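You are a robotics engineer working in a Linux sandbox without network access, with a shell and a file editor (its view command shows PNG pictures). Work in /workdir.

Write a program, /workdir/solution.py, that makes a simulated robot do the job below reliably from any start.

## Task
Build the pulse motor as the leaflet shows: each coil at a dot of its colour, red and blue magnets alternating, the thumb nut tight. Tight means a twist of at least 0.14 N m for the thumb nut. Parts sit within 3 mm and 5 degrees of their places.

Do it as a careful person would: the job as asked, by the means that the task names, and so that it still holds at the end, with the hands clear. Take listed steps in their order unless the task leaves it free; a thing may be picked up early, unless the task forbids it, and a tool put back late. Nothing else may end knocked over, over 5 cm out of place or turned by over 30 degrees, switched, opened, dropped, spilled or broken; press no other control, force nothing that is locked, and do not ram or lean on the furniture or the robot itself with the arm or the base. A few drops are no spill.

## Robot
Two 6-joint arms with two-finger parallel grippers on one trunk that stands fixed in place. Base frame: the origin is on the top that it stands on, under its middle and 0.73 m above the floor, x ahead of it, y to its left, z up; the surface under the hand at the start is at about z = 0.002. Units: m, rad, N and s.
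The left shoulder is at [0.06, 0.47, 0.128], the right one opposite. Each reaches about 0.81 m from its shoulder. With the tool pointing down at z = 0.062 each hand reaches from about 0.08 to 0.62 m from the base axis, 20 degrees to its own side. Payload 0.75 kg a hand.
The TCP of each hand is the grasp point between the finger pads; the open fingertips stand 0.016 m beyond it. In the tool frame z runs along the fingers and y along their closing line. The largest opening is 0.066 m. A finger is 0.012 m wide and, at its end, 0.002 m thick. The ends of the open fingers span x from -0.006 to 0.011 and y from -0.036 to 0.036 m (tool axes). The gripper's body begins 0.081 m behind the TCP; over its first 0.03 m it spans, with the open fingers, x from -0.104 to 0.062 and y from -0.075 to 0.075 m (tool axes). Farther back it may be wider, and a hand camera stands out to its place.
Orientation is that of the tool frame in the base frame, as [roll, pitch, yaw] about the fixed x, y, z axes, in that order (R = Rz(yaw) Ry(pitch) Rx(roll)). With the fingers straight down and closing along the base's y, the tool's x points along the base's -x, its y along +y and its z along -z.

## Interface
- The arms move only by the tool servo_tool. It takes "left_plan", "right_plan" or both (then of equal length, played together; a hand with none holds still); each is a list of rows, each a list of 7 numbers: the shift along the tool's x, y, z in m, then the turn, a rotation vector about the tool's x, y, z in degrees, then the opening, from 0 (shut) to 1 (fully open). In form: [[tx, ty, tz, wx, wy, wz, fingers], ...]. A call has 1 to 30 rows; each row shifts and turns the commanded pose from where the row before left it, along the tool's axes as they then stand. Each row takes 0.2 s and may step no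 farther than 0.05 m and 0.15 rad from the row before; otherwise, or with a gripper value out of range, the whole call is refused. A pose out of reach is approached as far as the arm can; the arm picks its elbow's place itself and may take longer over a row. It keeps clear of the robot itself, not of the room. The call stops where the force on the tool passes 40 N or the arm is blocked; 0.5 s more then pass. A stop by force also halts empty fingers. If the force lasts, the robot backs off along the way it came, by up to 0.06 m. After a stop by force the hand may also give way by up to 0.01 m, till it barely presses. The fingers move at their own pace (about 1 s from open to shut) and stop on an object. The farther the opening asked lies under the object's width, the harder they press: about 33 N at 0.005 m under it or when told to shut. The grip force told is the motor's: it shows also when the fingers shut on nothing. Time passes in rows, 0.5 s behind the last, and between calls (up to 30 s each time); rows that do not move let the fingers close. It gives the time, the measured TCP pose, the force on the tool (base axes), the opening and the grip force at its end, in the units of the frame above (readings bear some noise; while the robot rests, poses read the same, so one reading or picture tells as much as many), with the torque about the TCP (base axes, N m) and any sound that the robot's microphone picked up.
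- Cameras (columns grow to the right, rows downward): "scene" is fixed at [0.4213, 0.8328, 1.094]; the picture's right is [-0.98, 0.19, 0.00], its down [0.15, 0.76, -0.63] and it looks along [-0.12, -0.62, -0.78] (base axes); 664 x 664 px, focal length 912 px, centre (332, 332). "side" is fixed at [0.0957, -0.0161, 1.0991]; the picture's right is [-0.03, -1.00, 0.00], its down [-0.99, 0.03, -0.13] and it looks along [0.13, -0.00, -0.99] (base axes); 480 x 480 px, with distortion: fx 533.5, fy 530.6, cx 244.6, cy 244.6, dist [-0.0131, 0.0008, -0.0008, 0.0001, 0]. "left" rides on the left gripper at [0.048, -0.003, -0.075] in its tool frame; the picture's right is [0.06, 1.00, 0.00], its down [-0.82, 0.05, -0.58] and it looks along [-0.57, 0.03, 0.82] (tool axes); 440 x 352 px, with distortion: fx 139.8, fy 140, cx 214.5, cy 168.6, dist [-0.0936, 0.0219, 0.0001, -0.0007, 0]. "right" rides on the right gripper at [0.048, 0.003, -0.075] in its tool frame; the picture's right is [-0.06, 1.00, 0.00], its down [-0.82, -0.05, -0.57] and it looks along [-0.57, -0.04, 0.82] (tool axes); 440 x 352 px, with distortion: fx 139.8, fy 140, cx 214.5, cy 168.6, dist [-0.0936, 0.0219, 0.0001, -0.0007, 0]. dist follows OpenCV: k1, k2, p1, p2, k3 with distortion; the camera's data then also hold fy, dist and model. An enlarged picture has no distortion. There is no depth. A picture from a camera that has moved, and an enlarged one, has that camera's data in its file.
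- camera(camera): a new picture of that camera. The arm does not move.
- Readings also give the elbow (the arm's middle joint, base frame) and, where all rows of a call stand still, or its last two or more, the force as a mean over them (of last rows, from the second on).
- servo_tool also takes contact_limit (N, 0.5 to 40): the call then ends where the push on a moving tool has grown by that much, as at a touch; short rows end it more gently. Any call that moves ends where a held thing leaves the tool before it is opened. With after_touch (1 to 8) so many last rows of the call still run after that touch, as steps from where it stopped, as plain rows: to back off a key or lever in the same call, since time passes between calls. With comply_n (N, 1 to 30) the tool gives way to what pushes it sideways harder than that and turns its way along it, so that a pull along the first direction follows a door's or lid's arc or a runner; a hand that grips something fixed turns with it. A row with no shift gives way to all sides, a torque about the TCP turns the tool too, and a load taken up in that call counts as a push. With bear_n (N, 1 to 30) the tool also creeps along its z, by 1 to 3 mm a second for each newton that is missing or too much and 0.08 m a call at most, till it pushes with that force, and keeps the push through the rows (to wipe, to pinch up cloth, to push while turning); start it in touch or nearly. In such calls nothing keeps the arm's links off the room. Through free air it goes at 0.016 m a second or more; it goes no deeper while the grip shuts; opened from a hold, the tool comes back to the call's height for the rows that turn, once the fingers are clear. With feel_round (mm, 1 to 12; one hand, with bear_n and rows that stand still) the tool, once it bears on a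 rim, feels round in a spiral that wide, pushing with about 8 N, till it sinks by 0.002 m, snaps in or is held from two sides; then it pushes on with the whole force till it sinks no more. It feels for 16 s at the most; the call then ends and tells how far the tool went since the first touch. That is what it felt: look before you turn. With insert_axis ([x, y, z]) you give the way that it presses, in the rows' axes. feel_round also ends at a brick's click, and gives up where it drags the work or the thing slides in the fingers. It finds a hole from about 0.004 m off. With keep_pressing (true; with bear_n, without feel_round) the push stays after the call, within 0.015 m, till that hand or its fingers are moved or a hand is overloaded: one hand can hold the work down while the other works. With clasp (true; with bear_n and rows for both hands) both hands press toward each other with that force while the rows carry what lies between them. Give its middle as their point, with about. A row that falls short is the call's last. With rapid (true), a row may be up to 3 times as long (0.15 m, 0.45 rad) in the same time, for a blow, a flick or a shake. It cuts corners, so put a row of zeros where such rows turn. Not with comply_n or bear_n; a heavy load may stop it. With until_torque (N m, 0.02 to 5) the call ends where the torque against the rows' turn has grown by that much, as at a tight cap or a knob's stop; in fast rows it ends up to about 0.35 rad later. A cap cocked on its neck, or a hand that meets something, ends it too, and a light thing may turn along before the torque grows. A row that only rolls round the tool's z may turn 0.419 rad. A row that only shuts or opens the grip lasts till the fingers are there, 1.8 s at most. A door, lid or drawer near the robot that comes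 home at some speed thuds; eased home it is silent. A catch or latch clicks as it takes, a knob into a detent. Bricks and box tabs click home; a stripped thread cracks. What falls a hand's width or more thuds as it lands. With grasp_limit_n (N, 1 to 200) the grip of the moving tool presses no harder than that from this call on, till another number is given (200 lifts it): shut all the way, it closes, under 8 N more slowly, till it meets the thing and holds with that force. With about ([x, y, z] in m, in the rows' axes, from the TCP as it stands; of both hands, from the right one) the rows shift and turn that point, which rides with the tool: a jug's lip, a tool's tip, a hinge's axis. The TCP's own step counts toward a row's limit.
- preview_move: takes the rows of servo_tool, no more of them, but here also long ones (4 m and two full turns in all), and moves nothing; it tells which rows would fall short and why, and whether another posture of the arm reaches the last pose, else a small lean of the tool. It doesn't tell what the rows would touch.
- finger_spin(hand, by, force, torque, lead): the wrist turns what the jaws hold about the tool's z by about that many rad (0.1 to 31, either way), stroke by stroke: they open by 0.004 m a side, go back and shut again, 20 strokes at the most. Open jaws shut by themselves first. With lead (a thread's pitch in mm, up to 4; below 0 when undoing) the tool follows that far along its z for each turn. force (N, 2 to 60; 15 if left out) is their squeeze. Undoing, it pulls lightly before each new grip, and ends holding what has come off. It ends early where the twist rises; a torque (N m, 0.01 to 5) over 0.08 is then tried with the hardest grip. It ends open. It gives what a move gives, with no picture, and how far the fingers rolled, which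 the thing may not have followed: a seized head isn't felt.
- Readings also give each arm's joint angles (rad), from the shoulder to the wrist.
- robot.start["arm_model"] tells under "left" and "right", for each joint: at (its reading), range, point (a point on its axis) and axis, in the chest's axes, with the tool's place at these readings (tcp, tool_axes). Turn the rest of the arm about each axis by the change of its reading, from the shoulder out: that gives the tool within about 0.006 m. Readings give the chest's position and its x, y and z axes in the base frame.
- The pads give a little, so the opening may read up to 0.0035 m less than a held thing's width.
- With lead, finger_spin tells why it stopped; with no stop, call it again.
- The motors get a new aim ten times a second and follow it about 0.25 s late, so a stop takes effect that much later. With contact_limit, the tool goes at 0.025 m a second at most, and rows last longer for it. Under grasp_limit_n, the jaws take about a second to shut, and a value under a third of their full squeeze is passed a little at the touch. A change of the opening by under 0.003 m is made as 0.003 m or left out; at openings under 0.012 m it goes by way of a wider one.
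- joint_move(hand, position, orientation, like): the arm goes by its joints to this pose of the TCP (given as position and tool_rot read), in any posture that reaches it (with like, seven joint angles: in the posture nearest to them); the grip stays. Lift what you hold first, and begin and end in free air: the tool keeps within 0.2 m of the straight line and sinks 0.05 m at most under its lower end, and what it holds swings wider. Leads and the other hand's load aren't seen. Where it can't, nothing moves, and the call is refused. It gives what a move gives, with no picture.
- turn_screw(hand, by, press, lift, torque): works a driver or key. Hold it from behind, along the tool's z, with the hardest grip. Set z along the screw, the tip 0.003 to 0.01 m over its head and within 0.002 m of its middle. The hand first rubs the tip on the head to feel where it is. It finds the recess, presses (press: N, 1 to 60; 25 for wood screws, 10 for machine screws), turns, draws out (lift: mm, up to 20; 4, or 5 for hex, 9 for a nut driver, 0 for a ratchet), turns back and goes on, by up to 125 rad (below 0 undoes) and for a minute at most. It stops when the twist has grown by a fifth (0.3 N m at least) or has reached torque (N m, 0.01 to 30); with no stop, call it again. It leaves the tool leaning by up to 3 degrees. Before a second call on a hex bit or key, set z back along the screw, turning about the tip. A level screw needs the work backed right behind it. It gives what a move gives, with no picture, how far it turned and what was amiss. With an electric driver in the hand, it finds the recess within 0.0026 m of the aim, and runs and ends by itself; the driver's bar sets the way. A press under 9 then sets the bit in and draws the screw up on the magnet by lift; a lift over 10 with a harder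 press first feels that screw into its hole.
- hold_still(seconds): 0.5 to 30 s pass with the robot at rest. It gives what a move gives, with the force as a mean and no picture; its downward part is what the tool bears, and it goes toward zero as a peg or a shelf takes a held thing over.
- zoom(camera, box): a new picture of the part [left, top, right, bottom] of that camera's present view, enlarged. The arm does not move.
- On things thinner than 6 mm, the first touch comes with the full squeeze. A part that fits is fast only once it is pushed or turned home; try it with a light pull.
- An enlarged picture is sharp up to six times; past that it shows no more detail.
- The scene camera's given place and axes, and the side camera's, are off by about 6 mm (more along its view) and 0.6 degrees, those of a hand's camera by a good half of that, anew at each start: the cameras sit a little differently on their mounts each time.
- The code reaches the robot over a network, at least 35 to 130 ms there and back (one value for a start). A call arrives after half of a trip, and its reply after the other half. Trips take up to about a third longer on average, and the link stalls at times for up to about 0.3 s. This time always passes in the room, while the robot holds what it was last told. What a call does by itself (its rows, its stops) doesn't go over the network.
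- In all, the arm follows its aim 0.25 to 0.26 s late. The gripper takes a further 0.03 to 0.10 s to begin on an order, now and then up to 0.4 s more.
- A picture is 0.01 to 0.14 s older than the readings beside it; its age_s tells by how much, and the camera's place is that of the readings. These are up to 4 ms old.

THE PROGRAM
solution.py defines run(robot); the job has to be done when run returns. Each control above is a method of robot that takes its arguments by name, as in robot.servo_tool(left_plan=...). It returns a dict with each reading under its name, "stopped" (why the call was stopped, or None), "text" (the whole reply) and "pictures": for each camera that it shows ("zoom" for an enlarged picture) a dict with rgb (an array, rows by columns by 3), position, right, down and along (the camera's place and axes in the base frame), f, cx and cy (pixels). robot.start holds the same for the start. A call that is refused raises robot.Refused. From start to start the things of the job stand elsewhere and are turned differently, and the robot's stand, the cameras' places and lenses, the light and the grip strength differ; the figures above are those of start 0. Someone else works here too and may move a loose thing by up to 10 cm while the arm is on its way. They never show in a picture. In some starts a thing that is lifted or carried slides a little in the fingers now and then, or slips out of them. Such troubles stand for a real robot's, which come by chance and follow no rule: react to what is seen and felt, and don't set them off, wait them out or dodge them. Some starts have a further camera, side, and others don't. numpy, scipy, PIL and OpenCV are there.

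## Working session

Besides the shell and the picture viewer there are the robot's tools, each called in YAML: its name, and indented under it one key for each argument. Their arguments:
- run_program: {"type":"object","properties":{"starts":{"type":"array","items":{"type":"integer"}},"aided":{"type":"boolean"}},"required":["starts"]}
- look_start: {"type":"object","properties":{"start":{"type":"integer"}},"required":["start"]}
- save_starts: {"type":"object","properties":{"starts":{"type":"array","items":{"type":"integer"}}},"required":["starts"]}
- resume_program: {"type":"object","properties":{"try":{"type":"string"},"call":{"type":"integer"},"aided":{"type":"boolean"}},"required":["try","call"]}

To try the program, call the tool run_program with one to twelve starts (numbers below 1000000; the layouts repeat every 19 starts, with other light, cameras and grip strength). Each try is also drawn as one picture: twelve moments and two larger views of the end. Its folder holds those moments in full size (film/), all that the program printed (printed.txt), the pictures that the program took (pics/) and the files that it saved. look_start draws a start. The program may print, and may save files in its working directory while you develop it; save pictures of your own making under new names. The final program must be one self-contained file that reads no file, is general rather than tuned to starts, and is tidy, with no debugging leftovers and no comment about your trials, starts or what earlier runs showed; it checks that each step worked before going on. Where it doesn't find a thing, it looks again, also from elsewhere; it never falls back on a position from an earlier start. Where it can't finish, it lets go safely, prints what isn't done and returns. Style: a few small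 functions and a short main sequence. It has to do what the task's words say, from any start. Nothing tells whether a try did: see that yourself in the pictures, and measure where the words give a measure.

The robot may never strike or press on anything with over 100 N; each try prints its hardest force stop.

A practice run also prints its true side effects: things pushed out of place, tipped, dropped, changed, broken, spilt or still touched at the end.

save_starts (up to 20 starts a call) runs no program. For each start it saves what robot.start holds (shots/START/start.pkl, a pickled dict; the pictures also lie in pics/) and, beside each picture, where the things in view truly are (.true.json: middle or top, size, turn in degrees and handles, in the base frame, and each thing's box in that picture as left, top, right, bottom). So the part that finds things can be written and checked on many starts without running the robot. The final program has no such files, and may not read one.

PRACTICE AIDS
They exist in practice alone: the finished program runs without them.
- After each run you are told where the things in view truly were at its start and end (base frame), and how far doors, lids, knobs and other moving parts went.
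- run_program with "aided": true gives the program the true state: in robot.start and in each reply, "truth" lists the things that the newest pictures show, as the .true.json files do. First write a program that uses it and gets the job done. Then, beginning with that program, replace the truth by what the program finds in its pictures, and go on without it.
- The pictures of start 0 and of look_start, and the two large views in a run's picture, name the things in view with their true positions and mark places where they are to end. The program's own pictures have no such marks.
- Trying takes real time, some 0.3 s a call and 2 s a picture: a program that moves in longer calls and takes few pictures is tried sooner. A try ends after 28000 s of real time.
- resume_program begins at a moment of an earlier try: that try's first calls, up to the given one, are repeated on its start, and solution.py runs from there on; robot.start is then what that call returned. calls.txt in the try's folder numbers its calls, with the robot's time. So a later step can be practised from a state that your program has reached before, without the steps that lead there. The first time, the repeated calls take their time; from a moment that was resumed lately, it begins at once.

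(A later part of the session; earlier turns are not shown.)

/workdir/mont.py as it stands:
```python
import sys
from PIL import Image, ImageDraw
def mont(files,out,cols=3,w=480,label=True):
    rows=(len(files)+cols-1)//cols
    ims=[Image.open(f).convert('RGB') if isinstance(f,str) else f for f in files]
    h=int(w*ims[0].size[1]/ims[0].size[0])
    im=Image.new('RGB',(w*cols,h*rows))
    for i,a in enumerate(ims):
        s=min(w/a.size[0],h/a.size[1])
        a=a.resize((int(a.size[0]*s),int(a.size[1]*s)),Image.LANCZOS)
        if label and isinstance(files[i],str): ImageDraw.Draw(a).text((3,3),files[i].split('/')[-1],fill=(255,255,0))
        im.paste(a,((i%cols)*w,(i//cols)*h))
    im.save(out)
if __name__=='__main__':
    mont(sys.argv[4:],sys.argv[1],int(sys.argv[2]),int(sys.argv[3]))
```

```bash
cd /workdir && cat src/a_geom.py src/b_parts.py src/c_vision.py
```

```text
"""Builds the pulse motor. Lengths are in mm, angles in rad, poses are 4 x 4 matrices."""
from dataclasses import dataclass, field, replace

import cv2
import numpy as np
from numpy.linalg import inv, norm
from scipy.optimize import least_squares
from scipy.spatial.transform import Rotation


class Trouble(Exception):
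    """A step did not work out."""


# ---------------------------------------------------------------- poses

def pose(shift=(0, 0, 0), turn=(0, 0, 0)):
    T = np.eye(4)
    T[:3, :3], T[:3, 3] = cv2.Rodrigues(np.array(turn, float))[0], shift
    return T


def twist(T):
    """The shift and the rotation vector of a pose."""
    return np.r_[T[:3, 3], Rotation.from_matrix(T[:3, :3]).as_rotvec()]


def up(height):
    return pose((0, 0, height))


def about_y(angle):
    return pose(turn=(0, angle, 0))


def about_z(angle):
    return pose(turn=(0, 0, angle))


def apply(T, points):
    return np.asarray(points, float) @ T[:3, :3].T + T[:3, 3]


def tilt(T):
    return np.arccos(np.clip(T[2, 2], -1, 1))


def level(T):
    """The upright pose at the same place and with the same heading."""
    return pose(T[:3, 3], (0, 0, np.arctan2(T[1, 0] - T[0, 1], T[0, 0] + T[1, 1])))


def circle(count):
    angles = np.arange(count) * 2 * np.pi / count
    return np.c_[np.cos(angles), np.sin(angles)]


def around(T, radius, foot, top):
    """Points on an upright cylinder about a pose."""
    return apply(T, [(x, y, z) for x, y in radius * circle(16) for z in (foot, top)])


# ---------------------------------------------------------------- the kit

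COLOURS = {  # lowest and highest hue, saturation and brightness
    "red": ((-20, 0.22, 0.2), (16, 1, 1)), "orange": ((10, 0.3, 0.35), (42, 1, 1)),
    "brass": ((20, 0.2, 0.2), (64, 1, 1)), "yellow": ((39, 0.22, 0.4), (70, 1, 1)),
    "green": ((95, 0.2, 0.2), (158, 1, 1)), "blue": ((204, 0.25, 0.12), (255, 1, 1)),
    "purple": ((258, 0.13, 0.15), (330, 1, 1)), "white": ((-30, 0, 0.55), (330, 0.24, 1)),
    "grey": ((-30, 0, 0.15), (330, 0.3, 1))}


@dataclass(eq=False)
class Shape:
    """A kind of thing, in a frame of its own at the middle of its foot."""
    name: str
    rings: list                                 # level circular edges: x, y, radius, z
    drums: list                                 # solid upright cylinders: x, y, radius, foot, top
    marks: list                                 # coloured spots: x, y, z, colour
    lines: list = field(default_factory=list)   # straight edges
    repeat: float = 0                           # the turn after which it looks the same; 0 if round
    grip: tuple = None                          # its width between the fingers, and their tips' height

    @property
    def radius(self):
        return max(np.hypot(x, y) + radius for x, y, radius, _, _ in self.drums)

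    @property
    def height(self):
        return max(drum[-1] for drum in self.drums)

    def distance(self, points):
        x, y, z = np.moveaxis(points, -1, 0)
        return np.min([np.maximum(np.hypot(x - a, y - b) - radius, np.maximum(foot - z, z - top))
                       for a, b, radius, foot, top in self.drums], axis=0)

    def joined(self, other, place):
        """This shape with another one standing on it."""
        x, y, z = place
        return replace(self, rings=self.rings + [np.add(ring, (x, y, 0, z)) for ring in other.rings],
                       drums=self.drums + [np.add(drum, (x, y, 0, z, z)) for drum in other.drums],
                       marks=self.marks + [(*np.add(mark[:3], place), mark[3]) for mark in other.marks[:8:2]],
                       repeat=2 * np.pi)


class Board(Shape):
    """The leaflet: its foot edge runs along y, and it leans back along x."""

    def distance(self, points):
        x, y, z = np.moveaxis(points, -1, 0)
        return np.max([0.5 * z - 0.866 * x, abs(y) - 210, z - 265], axis=0) - 10


def at(centres, *items):
    return [(*centre, *item) for centre in centres for item in items]


def round_part(name, colour, rings, drums, tips):
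    radius, _, top = drums[0]
    marks = at(0.75 * radius * circle(8), (top, colour)) + at(radius * circle(12), (0.55 * top, colour))
    return Shape(name, at(AXIS, *rings), at(AXIS, *drums), marks, grip=(2 * radius, tips))


AXIS, PEGS, DOTS, CUPS = [(0, 0)], 48 * circle(6), 71.5 * circle(6), 48 * circle(4)
TERMINALS = [(-15, -86), (0, -86), (15, -86)]
DOT_COLOURS = ["yellow", "green", "white"] * 2
PLATE, PEG_TOP, SHAFT_TOP, CUP_FLOOR, CUP_TOP = 16, 38, 89, 3, 12

BASE = Shape("base",
             at(AXIS, (77.8, PLATE), (78.9, 14.8), (3, SHAFT_TOP)) + at(DOTS, (5.2, PLATE))
             + at(PEGS, (5.05, 36), (3.4, PEG_TOP)) + at(TERMINALS, (3.7, 22)),
             at(AXIS, (78.9, 2, 14.8), (4.2, PLATE, 86), (3, 86, SHAFT_TOP)) + at(PEGS, (5.05, PLATE, 36))
             + at(TERMINALS, (9.5, 17, 20)),
             [(*dot, PLATE, colour) for dot, colour in zip(DOTS, DOT_COLOURS)]
             + at([(-8, -81), (8, -81)], (20, "orange")), repeat=2 * np.pi)
SHAFT_END = Shape("shaft", at(AXIS, (3, 19)), at(AXIS, (4.2, 0, 16), (3, 16, 19)), [])
ROTOR = Shape("rotor",
              at(AXIS, (4.4, 28), (11.1, 28), (15, 27.5), (59, 6.8), (64, 6.4)) + at(CUPS, (10.4, 10.9), (13.8, 11.5)),
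              at(AXIS, (15, 6.4, 27.5), (64, 0, 6.4)) + at(CUPS, (13.8, 6.4, 10.9)),
              at(13 * circle(8), (28, "grey")), repeat=np.pi / 2, grip=(30, 11))
SPACER = round_part("spacer", "brass", [(4.4, 26), (9, 25.5), (9, 0.5), (4.4, 0)], [(9, 0.5, 25.5)], 9)
COLLAR = round_part("collar", "orange", [(4.4, 10), (11, 9.5), (11, 0.5), (4.4, 0)], [(11, 0.5, 9.5)], 2)
NUT = round_part("thumb nut", "purple", [(4.3, 18), (13.5, 17.5), (13.5, 5.5)], [(13.5, 5.5, 17.5), (8, 0, 5.5)], 5)
COILS = {colour: round_part(colour + " coil", colour, [(5.4, 22), (17, 22), (17, 19.5), (17, 2.5), (17, 0), (5.4, 0)],
                            [(17, 19.5, 22), (17, 0, 2.5), (16.3, 2.5, 19.5)], 6) for colour in DOT_COLOURS}
MAGNETS = {colour: round_part(colour + " magnet", colour, [(9, 24), (10, 23), (10, 1)], [(10, 1, 23)], 12)
           for colour in ("red", "blue")}
LEAFLET = Board("leaflet", [], [], [(2, y, 4, "white") for y in range(-200, 201, 25)],
                [[(0, y, 0), (0, y + 30, 0)] for y in range(-210, 210, 30)]
                + [[(0.577 * z, y, z), (0.577 * (z + 30), y, z + 30)] for y in (-210, 210) for z in range(0, 240, 30)],
                repeat=2 * np.pi)
STANDS = Shape("robot", [], [(0, 0, 55, 0, 110), (-25, 0, 35, 0, 200), (-60, 0, 40, 0, 500),
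                             (60, 470, 105, 0, 25), (60, -470, 105, 0, 25), (60, 470, 65, 0, 160),
                             (60, -470, 65, 0, 160)], [])


@dataclass(eq=False)
class Thing:
    shape: Shape
    pose: np.ndarray


# ---------------------------------------------------------------- measuring shapes in pictures

class View:
    """An undistorted picture with its camera's pose. Screens are the point sets of things that block it."""

    def __init__(self, picture, camera, screens=()):
        self.camera, self.f, self.tints = camera, picture["f"], {}
        self.centre = np.float32([picture["cx"], picture["cy"]]) - 0.5
        rgb = cv2.GaussianBlur(np.float32(picture["rgb"] / 255), (0, 0), 0.8)
        self.lab, self.hsv = cv2.cvtColor(rgb, cv2.COLOR_RGB2Lab), cv2.cvtColor(rgb, cv2.COLOR_RGB2HSV)
        self.hsv[..., 0] = (self.hsv[..., 0] + 30) % 360 - 30
        self.open = np.pad(np.ones(np.subtract(rgb.shape[:2], 6), np.float32), 3)
        for points in screens:
            cv2.fillConvexPoly(self.open, cv2.convexHull(np.int32(self.pixels(points))), 0)

    def pixels(self, points, shifts=None):
        """Where points show; with shifts, once for each shift of them."""
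        local = apply(inv(self.camera), points)
        if shifts is not None:
            local = np.float32(local) + np.float32(shifts @ self.camera[:3, :3])[:, None]
        return local[..., :2] * (self.f / np.maximum(local[..., 2:], 1)) + self.centre

    def has(self, colour):
        """Per pixel, whether it has that colour."""
        if colour not in self.tints:
            low, high = COLOURS[colour]
            self.tints[colour] = self.open * ((self.hsv >= low) & (self.hsv <= np.add(high, 1e-3))).all(2)
        return self.tints[colour]


def sample(image, uv, border=cv2.BORDER_CONSTANT):
    return cv2.remap(image, np.float32(uv), None, cv2.INTER_LINEAR, borderMode=border)


def hidden(points, eye, drums):
    """Which of the points lie behind one of the upright cylinders."""
    result, ray = np.zeros(len(points), bool), eye - points + 1e-9
    for x, y, radius, foot, top in drums:
        ends = np.sort(np.clip((np.array([[foot + 0.1], [top - 0.1]]) - points[:, 2]) / ray[:, 2], 0, 1), axis=0)
        start = points[:, :2] - (x, y)
        nearest = np.clip(-(start * ray[:, :2]).sum(1) / (ray[:, :2] ** 2).sum(1), *ends)
        result |= (ends[1] > ends[0]) & (norm(start + nearest[:, None] * ray[:, :2], axis=1) < radius - 0.1)
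    return result


def outline(view, shape, T, step=1.5):
    """The edge points of a shape at pose T that face the camera: in its own frame, as pixels, and their normals."""
    eye, lines, pieces = apply(inv(T), view.camera[:3, 3]), list(shape.lines), []
    for x, y, radius, z in shape.rings:
        c, s = circle(int(18 * radius ** 0.5 / step)).T
        pieces.append(np.c_[x + radius * c, y + radius * s, z + 0 * c, -s, c, 0 * c])
    for x, y, radius, foot, top in shape.drums:
        distance = np.hypot(eye[0] - x, eye[1] - y)
        for side in (1, -1) if distance > 1.5 * radius and top - foot > 4 else ():
            angle = np.arctan2(eye[1] - y, eye[0] - x) + side * np.arccos(radius / distance)
            lines.append([(x + radius * np.cos(angle), y + radius * np.sin(angle), z) for z in (foot, top)])
    for a, b in np.array(lines, float):
        along = np.linspace(a, b, 2 + int(3 * norm(b - a) ** 0.5 / step))[1:-1]
        pieces.append(np.c_[along, 0 * along + (b - a) / norm(b - a)])
    points, tangents = np.hsplit(np.vstack(pieces), 2)
    seen = ~hidden(points, eye, shape.drums)
    points, tangents = points[seen], tangents[seen]
    uv = view.pixels(apply(T, points))
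    ahead = view.pixels(apply(T, points + 0.01 * tangents)) - uv
    return points, uv, ahead[:, ::-1] * (-1, 1) / (norm(ahead, axis=1, keepdims=True) + 1e-12)


def edge_field(lab):
    """Per pixel, the doubled direction of the colour gradient, of length near 1 on a clear edge."""
    gx, gy = cv2.Sobel(lab, -1, 1, 0) / 8, cv2.Sobel(lab, -1, 0, 1) / 8
    xx, yy, xy = (gx * gx).sum(2), (gy * gy).sum(2), (gx * gy).sum(2)
    return cv2.GaussianBlur(np.dstack([xx - yy, 2 * xy]) / (xx + yy + 9)[..., None], (0, 0), 0.7)


def colour_share(view, shape, T, shifts):
    """For each shift of the shape, the share of its visible marks that show their colour."""
    spots = np.array([mark[:3] for mark in shape.marks], float)
    facing = np.flatnonzero(~hidden(spots, apply(inv(T), view.camera[:3, 3]), shape.drums))
    uv = view.pixels(apply(T, spots), shifts)
    right, seen = np.zeros((2, len(shifts), 1))
    for i in facing:
        right += sample(view.has(shape.marks[i][3]), uv[:, i:i + 1])
        seen += sample(view.open, uv[:, i:i + 1])
    return (right / np.maximum(seen, 3))[:, 0]


def search(view, shape, guesses, span):
    """Shifts the guesses about level; gives the places where colours and edges suit the shape, the best first."""
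    step = min(0.5 + span / 40, max(1.5, span / 85))
    scale = np.clip(1.3 * norm(view.camera[:3, 3] - guesses[0][:3, 3]) / (view.f * step), 0.1, 1)
    edges = edge_field(cv2.resize(view.lab, None, fx=scale, fy=scale, interpolation=cv2.INTER_AREA))
    grid, hits = np.mgrid[-span:span:step, -span:span:step, 0:1].reshape(3, -1).T, []
    for T in guesses:
        share = colour_share(view, shape, T, grid)
        shifts, share = grid[share > 0.35], share[share > 0.35]
        if len(shifts):
            points, _, normals = outline(view, shape, T, 2.5)
            uv = view.pixels(apply(T, points), shifts)
            seen, doubled = sample(view.open, uv), np.c_[normals[:, 0] ** 2 - normals[:, 1] ** 2, 2 * normals.prod(1)]
            met = np.einsum("spk,pk,sp->s", sample(edges, (uv + 0.5) * scale - 0.5), np.float32(doubled), seen)
            scores = met / np.maximum(seen.sum(1), 0.6 * len(points)) * (0.5 + 0.5 * share)
            while len(scores) and scores.max() > 0.1:
                best = shifts[scores.argmax()]
                hits.append((scores.max(), pose(best) @ T))
                apart = (norm(shifts - best, axis=1) > 8) & (scores > 0.1)
                shifts, scores = shifts[apart], scores[apart]
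    return [T for _, T in sorted(hits, key=lambda hit: -hit[0])]


def nearest_edges(view, uv, normals, reach):
    """For each pixel, the edge found along its normal and how clear that is, from 0 to 1."""
    steps = np.arange(-reach - 1.5, reach + 1.6, 0.5)
    across, along = uv[:, None] + steps[:, None] * normals[:, None], normals[:, None, ::-1] * (1, -1)
    profile = sum(sample(view.lab, across + side * along, cv2.BORDER_REPLICATE) for side in (-1.5, 0, 1.5))
    slope, steps = norm(profile[:, 2:] - profile[:, :-2], axis=2) / 3, steps[2:-2]
    before, here, after = slope[:, :-2], slope[:, 1:-1], slope[:, 2:]
    peak = (here >= before) & (here > after) & (here > 1)
    best = np.arange(len(uv)), (peak * np.sqrt(here) * np.exp(-(steps / reach) ** 2)).argmax(1)
    before, here, after = before[best], here[best], after[best]
    offset = steps[best[1]] + 0.25 * np.clip((before - after) / (before - 2 * here + after - 1e-6), -1, 1)
    return uv + offset[:, None] * normals, peak[best] * here ** 2 / (here ** 2 + 9)


def refine(view, shape, guess, spread, reaches=(10, 8, 6, 4, 3, 2, 2)):
    """Fits the pose to the edges, within about spread of the guess; also gives the share of edges met."""
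    T, prior = guess, np.diag(1 / np.array(spread, float) ** 2)
    for reach in reaches:
        points, uv, normals = outline(view, shape, T)
        seen = sample(view.open, uv[None])[0] > 0.9
        if seen.sum() < max(25, 0.2 * len(seen)):
            return T, 0.0
        points, uv, normals = points[seen], uv[seen], normals[seen]
        edges, clear = nearest_edges(view, uv, normals, reach)
        slopes = 1e4 * np.array([((view.pixels(apply(T @ pose(e[:3], e[3:]), points)) - uv) * normals).sum(1)
                                 for e in 1e-4 * np.eye(6)])
        for _ in range(5):
            miss = ((edges - view.pixels(apply(T, points))) * normals).sum(1)
            weighted = slopes * clear / (1 + (miss / (0.35 * reach)) ** 2) ** 2
            change = np.linalg.solve(weighted @ slopes.T + prior, weighted @ miss + prior @ twist(inv(T) @ guess))
            T = T @ pose(change[:3], change[3:])
    return T, np.mean((abs(miss) < 1.2) & (clear > 0.2))


def best_fit(view, shape, guesses, span, spread, least):
    """The pose near one of the guesses that suits the picture best; None if it meets too few of the edges."""
    spread, fits = (*spread[:5], spread[5] if shape.repeat else 1e-4), [(0, None)]
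    for guess in search(view, shape, guesses, span)[:4]:
        T, quality = refine(view, shape, guess, spread)
        if quality > least:
            fits.append((quality + 0.3 * colour_share(view, shape, T, np.zeros((1, 3)))[0], T))
    return max(fits, key=lambda fit: fit[0])[1]
```

```bash
cd /workdir && cat src/d_arm.py src/e_bench.py
```

```text
# ---------------------------------------------------------------- one arm

JOINTS, FINE_JOINTS, FULL_OPENING = [0, 1, 3, 4, 5, 6], [1, 2, 3], 66
PAD = (2.5, 0, 8)
FINGER = np.array([(-81, 28, 6, 42), (-46, 28, 4, 38), (-34, 21, 3, 21), (16, 6, 0, 3)])  # z, half width, y from, to
PALM = np.vstack([np.mgrid[-35:36:14, -75:76:15, -111:-80:30].reshape(3, -1).T,
                  np.mgrid[-110:-49:20, -22:23:22, -130:-84:45].reshape(3, -1).T,
                  np.mgrid[38:63:8, -12:13:8, -64:-63].reshape(3, -1).T, around(up(0), 45, -240, -160)])


def finger(opening, side):
    """Points all over one finger, in the tool's frame."""
    z = np.arange(16, -81, -8)
    half, inner, outer = (np.interp(z, FINGER[:, 0], column) for column in FINGER.T[1:])
    return np.vstack([np.c_[PAD[0] + x, side * (opening / 2 + y), z]
                      for x in np.linspace(-half, half, 5) for y in np.linspace(inner, outer, 3)])


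class Arm:
    """An arm with its camera. Its poses are the true ones: the joints' zero offsets are allowed for."""

    def __init__(self, robot, side):
        self.robot, self.side, self.sign = robot, side, 1 if side == "left" else -1
        model, self.lens = robot.start["arm_model"][side], robot.start["pictures"][side]
        shoulder, elbow, wrist = 1000 * np.array(model["point"])[[1, 3, 5]]
        self.shoulder = shoulder + 1000 * np.array(robot.start["chest position"])
        self.lengths = norm([elbow - shoulder, wrist - elbow, 1000 * np.array(model["tcp"]) - wrist], axis=1)
        self.crook = np.arccos((elbow - shoulder)[2] / self.lengths[0]) - model["at"][1]
        self.mirror = np.array([-self.sign, 1, 1, -self.sign, 1, -self.sign])
        self.low, self.high = np.array(model["range"])[JOINTS].T + [[0.1], [-0.1]]
        self.low[[1, 2, 4]] = -0.32, self.crook + 0.35, 0.3
        self.offsets, self.way = np.zeros(6), np.ones(6)
        self.opening, self.aim, self.load = FULL_OPENING, None, None
        self.read(robot.start)
        axes = Rotation.from_matrix(np.transpose([self.lens[key] for key in ("right", "down", "along")]))
        self.mount = inv(self.tool()) @ pose(1000 * np.array(self.lens["position"]), axes.as_rotvec())
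        self.drawn_mount = self.mount

    def read(self, reply):
        self.reply = reply
        self.joints = np.array(reply[self.side + "_joint angles"])[JOINTS]
        self.gap = 1000 * reply[self.side + "_finger_gap"]

    def forward(self, joints):
        a, (upper, fore, hand) = joints * self.mirror, self.lengths
        return (pose(self.shoulder) @ about_z(a[0]) @ about_y(a[1] + self.crook) @ up(upper)
                @ about_y(a[2] - self.crook) @ up(fore) @ about_z(a[3]) @ about_y(a[4]) @ about_z(a[5]) @ up(hand))

    def inverse(self, T):
        """The joint readings at which the tool is at T; beyond reach, those of the stretched arm."""
        upper, fore, hand = self.lengths
        x, y, z = T[:3, 3] - hand * T[:3, 2] - self.shoulder
        bend = np.arccos(np.clip((x * x + y * y + z * z - upper ** 2 - fore ** 2) / (2 * upper * fore), -1, 0.95))
        lean = np.arctan2(np.hypot(x, y), z) - np.arctan2(fore * np.sin(bend), upper + fore * np.cos(bend))
        W = about_y(-lean - bend) @ about_z(-np.arctan2(y, x)) @ T
        return self.mirror * [np.arctan2(y, x), lean - self.crook, bend + self.crook, np.arctan2(W[1, 2], W[0, 2]),
                              tilt(W), np.arctan2(W[2, 1], -W[2, 0])] - self.offsets

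    def tool(self, joints=None):
        return self.forward((self.joints if joints is None else joints) + self.offsets)

    def leeway(self, T):
        """How far from its limit the tightest joint is with the tool at T."""
        joints = self.inverse(T)
        return min(*(joints - self.low), *(self.high - joints))

    def lag(self, joints):
        """How far friction and weight leave each joint from its aim, by the way it last turned."""
        stretch = norm((self.tool(joints)[:3, 3] - self.shoulder)[:2])
        return np.where(self.way > 0, [-5, 5, 1.5, -4, -3, -9], [5, 0.07 * stretch, 16, 3, 2, 7]) / 1000

    def reset_aim(self):
        """Makes the commanded pose known, by an absolute move to where the arm is."""
        aim = self.forward(self.joints - self.lag(self.joints))
        self.read(self.robot.joint_move(hand=self.side, position=(aim[:3, 3] / 1000).tolist(),
                                        orientation=Rotation.from_matrix(aim[:3, :3]).as_euler("xyz").tolist(),
                                        like=self.reply[self.side + "_joint angles"]))
        self.aim = aim

    def play(self, path):
        """Runs through a list of joint readings, one a row."""
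        if self.aim is None:
            self.reset_aim()
        rows = []
        for before, joints in zip([self.joints] + path, path):
            self.way = np.where(abs(joints - before) > 0.001, np.sign(joints - before), self.way)
            rows += self.rows(self.forward(joints - self.lag(joints)))
        self.send(rows)

    def rows(self, aim):
        """The rows, mostly one, that take the commanded pose on to a new aim."""
        shift, turn = np.split(twist(inv(self.aim) @ aim), 2)
        self.aim, count = aim, 1 + int(max(norm(shift) / 48, norm(turn) / 0.145))
        return [np.r_[apply(pose(turn=-turn * i / count), shift) / 1000 / count, np.degrees(turn) / count,
                      self.opening / FULL_OPENING].tolist() for i in range(count)]

    def send(self, rows, **options):
        for first in range(0, len(rows), 30):
            self.read(self.robot.servo_tool(**{self.side + "_plan": rows[first:first + 30]}, **options))
            if self.reply["stopped"] or "out of reach" in self.reply["text"]:
                self.aim = None
                raise Trouble(f"the {self.side} arm stopped: {self.reply['stopped'] or 'out of reach'}")

    def line(self, corners, step=35):
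        """Joint readings along straight ways from pose to pose, as near as the joints' limits allow."""
        path = [self.joints]
        for goal in corners:
            first, last = path[-1], np.clip(self.inverse(goal), self.low, self.high)
            start, goal = self.tool(first), self.tool(last)
            count = int(0.98 + max(norm(goal[:3, 3] - start[:3, 3]) / step, abs(last - first).max() / 0.13))
            for share in np.linspace(0, 1, count + 1)[1:]:
                between = first + share * (last - first)
                T = self.tool(between)
                T[:3, 3] = start[:3, 3] + share * (goal[:3, 3] - start[:3, 3])
                joints = between + (self.inverse(T) - between + np.pi) % (2 * np.pi) - np.pi
                path.append(np.clip(joints, self.low, self.high))
            path += [last] * (count > 0)
        return path[1:] or path

    def move(self, goal, step=35):
        self.play(self.line([goal], step))

    def nudge(self, point, goal):
        """Shifts a point of the tool to a nearby goal, by the three joints that move most finely."""
        here = apply(self.tool(), point)
        slopes = [apply(self.tool(self.joints + 1e-4 * e), point) - here for e in np.eye(6)[FINE_JOINTS]]
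        change, lag = np.zeros(6), self.lag(self.joints)
        change[FINE_JOINTS] = 1e-4 * np.linalg.solve(np.transpose(slopes), goal - here)
        self.way = np.where(abs(change) > 0.0015, np.sign(change), self.way)
        change = 0.8 * change * (change * self.way > 0) + 0.75 * (lag - self.lag(self.joints))
        self.send(self.rows(self.forward(self.inverse(self.aim) + self.offsets + change)))

    def settle(self, point, goal, aside, along):
        """Nudges till a point of the tool rests that near to the goal, level and in height."""
        for _ in range(12):
            miss = apply(self.tool(), point) - goal
            if norm(miss[:2]) < aside and abs(miss[2]) < along:
                return True
            self.nudge(point, goal + (0, 0, miss[2] * (abs(miss[2]) < along)))
        return False

    def fingers(self, opening):
        self.opening = min(opening, FULL_OPENING)
        self.send([[0, 0, 0, 0, 0, 0, self.opening / FULL_OPENING]])

    def body(self):
        """Points all over the hand and what it holds, in the tool's frame."""
        load = [around(self.load.pose, self.load.shape.radius, 0, self.load.shape.height)] if self.load else []
        return np.vstack([PALM, finger(self.gap, 1), finger(self.gap, -1), *load])

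    def look(self, points, past=None):
        """An enlarged picture, from the hand's camera, of the part of its view that holds the points."""
        camera, (k1, k2) = self.tool() @ self.mount, self.lens.get("dist", (0, 0))[:2]
        local, size = apply(inv(camera), points), np.array(self.lens["rgb"].shape[1::-1])
        flat = np.clip(local[:, :2] / np.maximum(local[:, 2:], 1), -1.8, 1.8)
        square = (flat ** 2).sum(1, keepdims=True)
        uv = self.lens["f"] * flat * (1 + k1 * square + k2 * square ** 2) + (self.lens["cx"], self.lens["cy"])
        low = np.clip(uv.min(0), 0, size - 30)
        box = np.r_[low, np.clip(uv.max(0), low + 30, size)].round().astype(int).tolist()
        screens = [points[points[:, 2] > -60] for points in (finger(self.gap, 1), finger(self.gap, -1))]
        screens += [around(past.pose @ pose((x, y, 0)), radius, foot, top)
                    for x, y, radius, foot, top in (past.shape.drums if past else ()) if radius < 40]
        picture = self.robot.zoom(camera=self.side, box=box)["pictures"]["zoom"]
        return View(picture, camera, [apply(self.tool(), screen) for screen in screens])


# ---------------------------------------------------------------- the bench: what stands where, and ways across it

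CRUISE = 120
TURNS = np.arange(36) * np.pi / 18


def down(place, heading=0.0, lean=0.0):
    """A tool pose with the fingers down; a lean below 0 points them along the heading."""
    return pose(place) @ about_z(heading) @ about_y(np.pi + lean)


class Bench:
    def __init__(self, robot):
        self.arms = [Arm(robot, side) for side in ("left", "right")]
        self.out = list(self.arms)
        self.fixed, self.loose, self.motor = [Thing(STANDS, pose())], [], []

    def clearance(self, points, skip=None):
        """For each set of points, how near it comes to a thing."""
        return np.min([thing.shape.distance(apply(inv(thing.pose), points)).min(-1)
                       for thing in self.fixed + self.loose + self.motor if thing is not skip], axis=0)

    def park(self, but=None):
        for arm in [arm for arm in self.out if arm is not but]:
            self.cross(arm, down((340, 430 * arm.sign, 150)))
        self.out = [but] if but else []

    def travel(self, arm, goal):
        self.park(but=arm)
        self.cross(arm, goal)

    def cross(self, arm, goal):
        """Goes up, across and down, drawing in toward the arm's own side where the straight way is not clear."""
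        body, home, ways = arm.body(), np.array([270, 230 * arm.sign]), []
        ends = [up(max(0, CRUISE - apply(T, body)[:, 2].min())) @ T for T in (arm.tool(), goal)]
        for share in (0, 0.3, 0.6, 1):
            drawn = [pose((*share * (home - T[:2, 3]), 0)) @ T for T in ends if share]
            path = arm.line([ends[0], *drawn, ends[1], goal])
            points = np.array([apply(arm.tool(joints), body) for joints in path])
            high = points[..., 2].min(1) > CRUISE - 30
            ways.append((min(self.clearance(points[high]), default=np.inf), path))
            if ways[-1][0] > 12:
                break
        arm.play(max(ways, key=lambda way: way[0])[1])

    def overlook(self, arm, spot, distance):
        """Brings the hand's camera over a spot, so that it sees it past the fingers."""
        poses = [down(spot, heading, lean) @ pose((distance / 13 - 48, 0, 75 - distance))
                 for lean in (0, -0.25, -0.5) for heading in TURNS[::2]]
        room = self.clearance(np.array([apply(T, arm.body()) for T in poses]))
        costs = [np.pi - tilt(T) + 0.15 * abs(arm.inverse(T) - arm.joints)[5] + 5 * max(0, 0.05 - arm.leeway(T))
                 + max(0, 20 - gap) for T, gap in zip(poses, room)]
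        self.travel(arm, poses[np.argmin(costs)])

    def nearest_arm(self, spot):
        return min(self.arms, key=lambda arm: norm(arm.shoulder[:2] - spot[:2]))
```

```bash
cd /workdir && cat src/f_find.py
```

```text
# ---------------------------------------------------------------- finding things

TILES = [np.array([x, y, 0]) for x in (80, 240, 400, 550) for y in range(-400, 401, 160)]


def measure(arm, shape, guesses, span, spread=(5, 5, 5, 0.1, 0.1, 0.1), least=0.6):
    """The pose of a shape near one of the guesses, from a close picture; None if it is not there."""
    view = arm.look(around(guesses[0], shape.radius + span + 3, -3, min(shape.height, 40) + 3), arm.load)
    return best_fit(view, shape, guesses, span, spread, least)


def headings(shape, T):
    return [T @ about_z(angle) for angle in np.arange(0, shape.repeat or 0.01, 0.07)]


def spot(arm, view, shape, guesses, known=()):
    """The poses of the things of a shape in the picture of a tile, each confirmed by a closer look."""
    found, tried = [], [thing.pose for thing in known]
    for guess in search(view, shape, guesses, 90):
        if len(tried) < len(known) + 4 and all(norm(guess[:2, 3] - T[:2, 3]) > 12 for T in tried):
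            tried.append(guess)
            T, quality = refine(view, shape, guess, (3, 3, 8, 0.05, 0.05, 0.05), (4, 3, 2, 2))
            if quality > 0.55:
                found.append(measure(arm, shape, [T, guess], 4))
    return [T for T in found if T is not None]


def view_tile(bench, tile):
    arm = bench.nearest_arm(tile)
    bench.overlook(arm, tile, 280)
    return arm, arm.look(around(pose(tile), 135, 0, 20))


def tiles_near(place):
    return sorted(TILES, key=lambda tile: norm(tile[:2] - place[:2]))


def survey(bench, wanted, tiles):
    """Looks over tile after tile and notes the loose parts there, till it has all the wanted ones."""
    for tile in tiles:
        shapes = [thing.shape for thing in bench.loose]
        missing = [shape for shape in dict.fromkeys(wanted) if shapes.count(shape) < wanted.count(shape)]
        if missing and bench.clearance(around(pose(tile), 70, 0, 0)[:, None]).max() > 0:
            arm, view = view_tile(bench, tile)
            for shape in missing:
                guesses = headings(shape, pose(tile) @ up(1))
                bench.loose += [Thing(shape, T) for T in spot(arm, view, shape, guesses, bench.loose)]


def find_base(bench):
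    for tile in tiles_near(np.mean(TILES, axis=0)):
        arm, view = view_tile(bench, tile)
        guesses = [T for z in (0, -10, 10) for T in headings(BASE, pose(tile) @ up(z))]
        for T in spot(arm, view, BASE, guesses):
            return Thing(BASE, T)
    raise Trouble("the base is nowhere to be seen")


def find_leaflet(bench):
    for arm in bench.arms[::-1]:
        for x in (330, 250):
            bench.travel(arm, down((x, 70 * arm.sign, 250), lean=-0.6))
            view = arm.look([(x + ahead, y, z) for ahead in (80, 300) for y in (-330, 330) for z in (0, 150)])
            guesses = [pose((x + 180, 0, 0), (0, 0, angle)) for angle in np.arange(-0.2, 0.2, 0.015)]
            T = best_fit(view, LEAFLET, guesses, 150, (10, 10, 1, 0.003, 0.01, 0.05), 0.5)
            if T is not None:
                return Thing(LEAFLET, T)
    raise Trouble("the leaflet is nowhere to be seen")


def fit_arms(arms, sightings, guess):
    """Sets the joints' offsets and the cameras' mounts so that all sightings agree on the base's pose."""
    usual = [0.02, 0.01, 0.01, 0.05, 0.05, 0.05, 2.5, 2.5, 2.5, 0.006, 0.006, 0.006]
    scale = np.r_[usual, usual, 20, 20, 1, 0.003, 0.003, 0.1]

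    def misses(unknowns):
        *each, base = np.split(unknowns * scale, [12, 24])
        for arm, x in zip(arms, each):
            arm.offsets, arm.mount = x[:6], arm.drawn_mount @ pose(x[6:9], x[9:])
        to_base = inv(guess @ pose(base[:3], base[3:]))
        errors = [twist(to_base @ arm.tool(joints) @ arm.mount @ seen) for arm, joints, seen in sightings]
        return np.r_[np.ravel(np.divide(errors, [0.3, 0.3, 0.3, 0.003, 0.003, 0.002])), unknowns]

    best = least_squares(misses, 0 * scale, loss="soft_l1", ftol=1e-4).x
    return guess @ pose(*np.split((best * scale)[24:], 2)), np.sqrt(np.mean(misses(best) ** 2))


def calibrate(bench, base):
    """Shows the base to both hand cameras from all sides; gives whether all sightings agree."""
    sightings, guess = [], level(base.pose)
    guess[2, 3] = 2
    for arm in sorted(bench.arms, key=lambda arm: arm not in bench.out):
        x, y, _ = base.pose[:3, 3] - arm.shoulder
        frame = pose((*base.pose[:2, 3], 0)) @ about_z(np.arctan2(y, x))
        for back, heading, lean in ((120, 2.7, 0), (100, 2, 0), (50, 1.1, 0), (10, 0, 0), (80, 0, -0.5),
                                    (50, -1.1, 0), (100, -2.2, 0)):
            bench.travel(arm, frame @ down((-back, 0, 140), heading, lean))
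            guesses = [base.pose @ pose((0, 0, z), (0, 0, angle)) for z in (0, -7, 7) for angle in (0, -0.06, 0.06)]
            T = measure(arm, BASE, guesses, 30, (30, 30, 30, 1, 1, 1))
            if T is not None:
                sightings.append((arm, arm.joints, inv(arm.tool() @ arm.mount) @ T))
                base.pose, misfit = fit_arms(bench.arms, sightings, guess)
        if sum(sighting[0] is arm for sighting in sightings) < 5 or misfit > 2:
            return False
    print('misfit', misfit)  #D
    return True


def get_bearings(bench):
    """Finds the base and the leaflet, and learns where the hands truly are."""
    for _ in range(4):
        bench.motor = [find_base(bench)]
        if calibrate(bench, bench.motor[0]):
            bench.fixed.append(find_leaflet(bench))
            return
    raise Trouble("the views of the base do not agree")


def sight(bench, arm):
    """Measures where the motor stands now: its rotor, or its base while it has none."""
    host = bench.motor[-1]
    for distance, span, aside in [(235, 8, (0, 0))] + [(320, 110, aside) for aside in [(0, 0), *90 * circle(4)]]:
        guess = pose((*aside, 0)) @ level(host.pose)
        bench.overlook(arm, guess[:3, 3], distance - guess[2, 3])
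        T = measure(arm, host.shape, headings(host.shape, guess), span, least=0.45)
        if T is not None:
            for thing in bench.motor[:-1]:
                thing.pose[:2, 3] = T[:2, 3]
            print('  host', twist(inv(host.pose) @ T) * [1, 1, 1, 57, 57, 57], T[:3, 3])  #D
            host.pose = T
            return sight(bench, arm) if span > 10 else None
    raise Trouble(f"the {host.shape.name} is nowhere to be seen")
```

```bash
cd /workdir && cat src/g_hands.py src/h_main.py
```

```text
# ---------------------------------------------------------------- choosing holds

LEANS = [0, -0.2, 0.2, -0.4, 0.4, -0.6, 0.6, -0.75, 0.75, -0.9, 0.9]


@dataclass
class Seat:
    """Where a part belongs on the base or rotor, and how high above that it meets its peg, cup or shaft."""
    shape: Shape
    place: tuple
    mouth: float

    def pose(self, bench):
        return level(bench.motor[-1].pose @ pose(self.place))


def hold(shape, lean):
    """The pose of a part in the tool's frame."""
    return pose(PAD) @ about_y(np.pi - lean) @ up(-shape.grip[1] - 6 * abs(np.sin(lean)) - PAD[2] * np.cos(lean))


def best_turn(bench, arm, part, T, held, rise):
    """The cost and the pose of a part at T when it is turned about its axis as suits the hand best."""
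    options = []
    for turned in (T @ about_z(angle) for angle in TURNS):
        tool = turned @ inv(held)
        leeway = min(arm.leeway(tool), arm.leeway(up(rise) @ tool))
        if leeway > 0 and apply(tool, PALM)[:, 2].min() > 10 and abs(tool[2, 1]) < 0.2:
            options.append((4 * max(0, 0.2 - leeway) + 0.05 * abs(arm.inverse(tool) - arm.joints)[5], turned, tool))
    if not options:
        return np.inf, T
    hand = np.vstack([PALM, finger(part.shape.grip[0] + 10, 1), finger(part.shape.grip[0] + 10, -1)])
    room = bench.clearance(np.array([apply(tool, hand) for _, _, tool in options]), part)
    costs = [option[0] for option in options] + np.where(room > 0, 5 / (1 + np.clip(room, 0, 12)), np.inf)
    return costs.min(), options[costs.argmin()][1]


def plan_move(bench, part, start, goal, rise, leans=LEANS):
    """The cheapest way to bring a part from one pose to another in one hand: cost, arm and hold."""
    best = np.inf, None, None
    for lean in leans:
        for arm in bench.arms:
            cost, held = 3 * abs(lean) + 0.1 * (arm not in bench.out), hold(part.shape, lean)
            for T, height in ((start, 35), (goal, rise)):
                if cost < best[0]:
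                    cost += best_turn(bench, arm, part, T, held, height)[0]
            best = min(best, (cost, arm, held), key=lambda option: option[0])
    return best


def plan_fit(bench, part, start, seat):
    return plan_move(bench, part, start, seat.pose(bench), seat.mouth + 14, [0] if part.shape is NUT else LEANS)


def free_spots(bench, part, near):
    """Poses on the table with room for the part and the fingers, the nearest to a place first."""
    grid = np.mgrid[120:481:30, -240:241:30, 1:2].reshape(3, -1).T
    grid = grid[bench.clearance(grid[:, None] + (0, 0, 10), part) > part.shape.radius + 22]
    return [pose(place) for place in sorted(grid, key=lambda place: norm(place[:2] - near[:2]))]


def plan_relay(bench, part, seat):
    """For a part that no hand can bring to its seat in one go: cost, arm, hold and where to set it down."""
    plans = [(np.inf, None, None, None)]
    for stop in free_spots(bench, part, np.array([200, 0]))[:30]:
        cost, arm, held = plan_move(bench, part, part.pose, stop, 35)
        plans.append((cost + plan_fit(bench, part, stop, seat)[0] if arm else cost, arm, held, stop))
        if sum(plan[0] < np.inf for plan in plans) > 3:
            break
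    return min(plans, key=lambda plan: plan[0])


# ---------------------------------------------------------------- taking and placing parts

def check_load(arm):
    """Measures how the part lies between the fingers."""
    shape, guess = arm.load.shape, arm.tool() @ arm.load.pose
    if arm.gap < shape.grip[0] - 6:
        raise Trouble(f"the {shape.name} is not in the hand")
    view = arm.look(around(guess, min(shape.radius, 22) + 7, -7, shape.height + 4))
    guesses = [arm.tool() @ pose(PAD) @ pose((0, 0, slide), (0, swing, 0)) @ inv(pose(PAD)) @ arm.load.pose
               for slide in (0, -3, 3, 6) for swing in (0, -0.15, 0.15)]
    T = best_fit(view, shape, guesses, 6, (3, 3, 3, 0.1, 0.1, 0.1), 0.5)
    if T is None:
        raise Trouble(f"the {shape.name} does not show in the hand")
    print('  load', twist(inv(pose(PAD)) @ inv(arm.tool()) @ T @ inv(arm.load.pose) @ pose(PAD)) * [1, 1, 1, 57, 57, 57], round(arm.gap, 1))  #D
    arm.load.pose = inv(arm.tool()) @ T


def take(bench, arm, part, held):
    """Looks at a part from close above, grasps it and lifts it a little."""
    held = held @ inv(best_turn(bench, arm, part, part.pose, held, 35)[1]) @ part.pose
    arm.opening = part.shape.grip[0] + 12
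    bench.travel(arm, up(38 - part.shape.grip[1]) @ part.pose @ inv(held))
    bench.loose.remove(part)
    T = measure(arm, part.shape, [part.pose], 9)
    if T is None:
        raise Trouble(f"the {part.shape.name} is not where it was")
    print('  seen', twist(inv(part.pose) @ T) * [1, 1, 1, 57, 57, 57], T[:3, 3])  #D
    grasp = (level(T) if tilt(T) < 0.03 else T) @ inv(held)
    arm.move(up(1.5) @ grasp, 8)
    arm.settle(PAD, apply(grasp, PAD), 1.2, 1.3)
    print('  at', apply(inv(grasp) @ arm.tool(), PAD) - PAD)  #D
    if norm(apply(inv(grasp) @ arm.tool(), PAD) - PAD) > 4:
        raise Trouble(f"the fingers do not get down beside the {part.shape.name}")
    arm.fingers(0)
    arm.load = Thing(part.shape, held)
    arm.move(up(15) @ grasp, 8)
    check_load(arm)


def height_over(arm, goal):
    return (inv(goal) @ arm.tool() @ arm.load.pose)[2, 3]


def sink(arm, goal, height):
    """Eases the held part down over the goal, pressing lightly at most; gives whether it got below that height."""
    behind = 0
    while height_over(arm, goal) > height and behind < 9:
        before = height_over(arm, goal)
        arm.nudge(arm.load.pose[:3, 3], apply(goal, (0, 0, before - 3)))
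        behind = max(0, behind + 2.4 - (before - height_over(arm, goal)))
        print('   sink', apply(arm.tool(), arm.load.pose[:3, 3]) - goal[:3, 3], arm.reply[arm.side + '_wrist_force'])  #D
    return height_over(arm, goal) <= height


def hover(bench, arm, T, height):
    """Holds the part at a height over a pose; gives that pose, turned as the part is."""
    cost, goal = best_turn(bench, arm, arm.load, T, arm.load.pose, height)
    if cost == np.inf:
        raise Trouble(f"the {arm.load.shape.name} cannot get there in this hold")
    bench.travel(arm, up(height) @ goal @ inv(arm.load.pose))
    check_load(arm)
    return goal


def release(arm, room=10):
    """Opens the hand and draws it up; gives the pose in which the part was let go."""
    T, grasp = arm.tool() @ arm.load.pose, arm.tool()
    arm.fingers(arm.load.shape.grip[0] + room)
    arm.load = None
    arm.move(up(35) @ grasp, 12)
    return T


def set_down(bench, arm, stop):
    shape, goal = arm.load.shape, hover(bench, arm, stop, 25)
    arm.move(up(3) @ goal @ inv(arm.load.pose), 6)
    sink(arm, goal, -3)
    bench.loose.append(Thing(shape, level(release(arm, 14))))


def fetch(bench, seat):
    """Takes a part for the seat, by way of the table if need be; gives the arm that holds it."""
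    place = bench.out[0].tool()[:3, 3] * (1, 1, 0)
    survey(bench, [seat.shape], [place, *tiles_near(place)])
    parts = [thing for thing in bench.loose if thing.shape is seat.shape]
    if not parts:
        raise Trouble(f"no {seat.shape.name} is to be seen")
    plans = [(*plan_fit(bench, part, part.pose, seat), None, part) for part in parts]
    if min(plan[0] for plan in plans) > 7:
        plans += [(*plan_relay(bench, part, seat), part) for part in parts]
    cost, arm, held, stop, part = min(plans, key=lambda plan: plan[0])
    if arm is None or cost == np.inf:
        raise Trouble(f"no hand can get at the {seat.shape.name}")
    print(seat.shape.name, 'cost %.1f' % cost, arm.side, 'lean %.0f' % (180 - np.degrees(tilt(held))), None if stop is None else stop[:3, 3], 'call', arm.robot.n)  #D
    take(bench, arm, part, held)
    if stop is None:
        return arm
    set_down(bench, arm, stop)
    return fetch(bench, seat)


def put(bench, arm, seat):
    """Slides the held part home, lets go of it and looks whether it sits there."""
    sight(bench, arm)
    goal = hover(bench, arm, seat.pose(bench), seat.mouth + 14)
    grasp = goal @ inv(arm.load.pose)
    arm.move(up(seat.mouth + 3) @ grasp, 3)
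    if seat.shape is NUT: sink(arm, goal, 0); save_state(bench, arm.robot, 'nut'); raise SystemError  #D
    if not sink(arm, goal, seat.mouth - 5):
        raise Trouble(f"the {seat.shape.name} does not slide on")
    arm.move(up(-2) @ grasp, 6)
    if not sink(arm, goal, 1.5):
        raise Trouble(f"the {seat.shape.name} does not go home")
    T = measure(arm, seat.shape, [release(arm, 10 if any(seat.place[:2]) else 18)], 4, least=0.35)
    print('  placed', None if T is None else (apply(inv(seat.pose(bench)), T[:3, 3]), np.degrees(tilt(T)).round(1)))  #D
    if T is None or norm(T[:3, 3] - goal[:3, 3]) > 5:
        raise Trouble(f"the {seat.shape.name} does not sit in its place")
    if seat.shape is ROTOR:
        bench.motor.append(Thing(ROTOR.joined(SHAFT_END, (0, 0, 28)), T))
    else:
        bench.motor[-1].shape = bench.motor[-1].shape.joined(seat.shape, seat.place)


def recover(bench):
    """After a mishap: notes what is still in the hands, and lifts them clear."""
    for arm in bench.out:
        arm.fingers(arm.opening)
        if arm.load and arm.gap < arm.load.shape.grip[0] - 6:
            arm.load, arm.opening = None, FULL_OPENING
        arm.move(up(max(0, CRUISE - apply(arm.tool(), arm.body())[:, 2].min())) @ arm.tool(), 12)


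def fit(bench, seat):
    for _ in range(5):
        try:
            arm = next((arm for arm in bench.arms if arm.load), None) or fetch(bench, seat)
            return put(bench, arm, seat)
        except Trouble as trouble:
            print(f"Trying again: {trouble}.")
            recover(bench)
    raise Trouble(f"the {seat.shape.name} could not be fitted")


# ---------------------------------------------------------------- the job

SEATS = [Seat(SPACER, (0, 0, PLATE), SHAFT_TOP - PLATE),
         *[Seat(COILS[colour], (*peg, PLATE), PEG_TOP - PLATE) for peg, colour in zip(PEGS, DOT_COLOURS)],
         Seat(ROTOR, (0, 0, PLATE + 26), SHAFT_TOP - PLATE - 26),
         *[Seat(MAGNETS["red"], (*cup, CUP_FLOOR), CUP_TOP - CUP_FLOOR) for cup in CUPS[0::2]],
         *[Seat(MAGNETS["blue"], (*cup, CUP_FLOOR), CUP_TOP - CUP_FLOOR) for cup in CUPS[1::2]],
         Seat(COLLAR, (0, 0, 28), 19), Seat(NUT, (0, 0, 38), 9)]


def run(robot):
    bench, to_do = Bench(robot), list(SEATS)
    try:
        get_bearings(bench)
        survey(bench, [seat.shape for seat in SEATS], sorted(TILES, key=lambda tile: (tile[1] > 0, abs(tile[1]), tile[0] * (-1) ** int(tile[1] // 160))))
        for t in bench.fixed[1:] + bench.motor + bench.loose: print('FOUND', t.shape.name, t.pose[:3, 3], np.degrees(twist(t.pose)[3:]).round())  #D
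        save_state(bench, robot, 'survey')  #D
        while to_do:
            fit(bench, to_do[0])
            to_do.pop(0)
            save_state(bench, robot, 's%d' % (14 - len(to_do)))  #D
    except Trouble as trouble:
        print(f"Stopped: {trouble}. Not done: {', '.join(seat.shape.name for seat in to_do)}.")
    bench.park()
```

```bash
cd /workdir && ls runs runs/010_start14 && tail -32 runs/010_start14/printed.txt | cut -c1-220 && tail -3 runs/010_start14/calls.txt | cut -c1-200 && cat dev.py
```

```text
runs:
002_start15
003_start0
005_start0
006_start5
006_start8
007_start5
008_start8
009_start5
010_start11
010_start14

runs/010_start14:
calls.txt
film
film.png
log.pkl
nut.pkl
pics
printed.txt
s1.pkl
s10.pkl
s11.pkl
s12.pkl
s13.pkl
s2.pkl
s3.pkl
s4.pkl
s5.pkl
s6.pkl
s7.pkl
s8.pkl
s9.pkl
solution.py
survey.pkl
thumb nut cost 1.9 left lean 0 None call 371
   [pic 121 thumb nut q [0.89, 0.1]]
  seen [-0.93 -1.36  1.25 -5.53 -4.06  0.  ] [387.66 267.35   4.53]
  at [ 0.07 -0.86 -0.53]
   [pic 122 thumb nut q [0.89, 0.89, 0.89, 0.66]]
  load [-0.47 -0.4   1.55 -0.09 -0.34  0.  ] 25.8
   [pic 123 rotor q [0.84, 0.84, 0.84, 0.84]]
  host [-0.65 -0.28  0.34  0.19  0.21 -0.  ] [305.3  -38.7   44.07]
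   [pic 124 thumb nut q [0.84, 0.84, 0.85, 0.85]]
  load [-0.02  0.02  0.03 -0.04  0.07 -0.  ] 25.8
   sink [-0.48 -0.61 10.06] [-1.6, 5.6, -0.3]
   sink [ 1.03 -0.62  7.98] [1.5, -3.0, 3.3]
   sink [ 1.16 -0.89  8.89] [1.9, -0.7, 3.6]
   sink [ 1.14 -0.85  7.96] [5.1, -9.3, 10.6]
   sink [ 1.14 -0.85  7.82] [0.1, 1.6, 5.1]
   sink [ 1.14 -0.85  7.96] [5.8, -9.8, 12.0]
STATE nut 388 583.2
Traceback (most recent call last):
  File "solution.py", line 951, in dev_run
    try: main(spy)
         ~~~~^^^^^
  File "solution.py", line 907, in run
    fit(bench, to_do[0])
    ~~~^^^^^^^^^^^^^^^^^
  File "solution.py", line 882, in fit
    return put(bench, arm, seat)
  File "solution.py", line 853, in put
    if seat.shape is NUT: sink(arm, goal, 0); save_state(bench, arm.robot, 'nut'); raise SystemError  #D
                                                                                   ^^^^^^^^^^^^^^^^^
SystemError

calls 388 pics 125 sim t 583.2 real 1127 in calls 1048
386 581.6 s servo_tool
387 582.4 s servo_tool
388 583.2 s servo_tool
import pickle,sys,glob,io,itertools,time
for _f in sorted(glob.glob('/workdir/src/*.py')): exec(compile(open(_f).read(),_f,'exec'))
from PIL import Image,ImageDraw
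from mont import mont
np.set_printoptions(precision=2,suppress=True,linewidth=200)
def V(e):
    rgb=np.array(Image.open(io.BytesIO(e['png'])));v=View(dict(e,rgb=rgb),e['camera'],e['screens']);v.rgb=rgb;return v
def log(run): return pickle.load(open(glob.glob(f'/workdir/runs/{run}*/log.pkl')[0],'rb'))
def draw(v,items,k=2,text=''):
    rgb=v.rgb.copy();rgb[cv2.morphologyEx(v.open,cv2.MORPH_GRADIENT,np.ones((2,2)))>0]=(0,255,0)
    im=Image.fromarray(rgb).resize((v.rgb.shape[1]*k,v.rgb.shape[0]*k),Image.BICUBIC);d=ImageDraw.Draw(im)
    for (sh,T),col in zip(items,itertools.cycle([(255,0,255),(0,255,255),(255,255,0),(0,255,0)])):
        for u in (outline(v,sh,T)[1]+.5)*k-.5: d.ellipse([u[0]-1,u[1]-1,u[0]+1,u[1]+1],fill=col)
    d.text((8,8),text,fill=(255,0,0),font_size=14*k);return im
def show(L,ids,out='v/a.png',cols=4,w=440,n=1):
    ims=[]
    for i in ids:
        e=L[i];f=sorted(e['fits'],key=lambda f:-f[3])[:n]
        ims.append(draw(V(e),[(Shape(**x[0]),x[2]) for x in f],2,f'{i} '+' '.join('%s %.2f'%(x[0]['name'],x[3]) for x in f)))
    mont(ims,out,min(cols,len(ims)),w)
if __name__=='__main__': show(log(sys.argv[1]),[int(x) for x in sys.argv[2:]])
```

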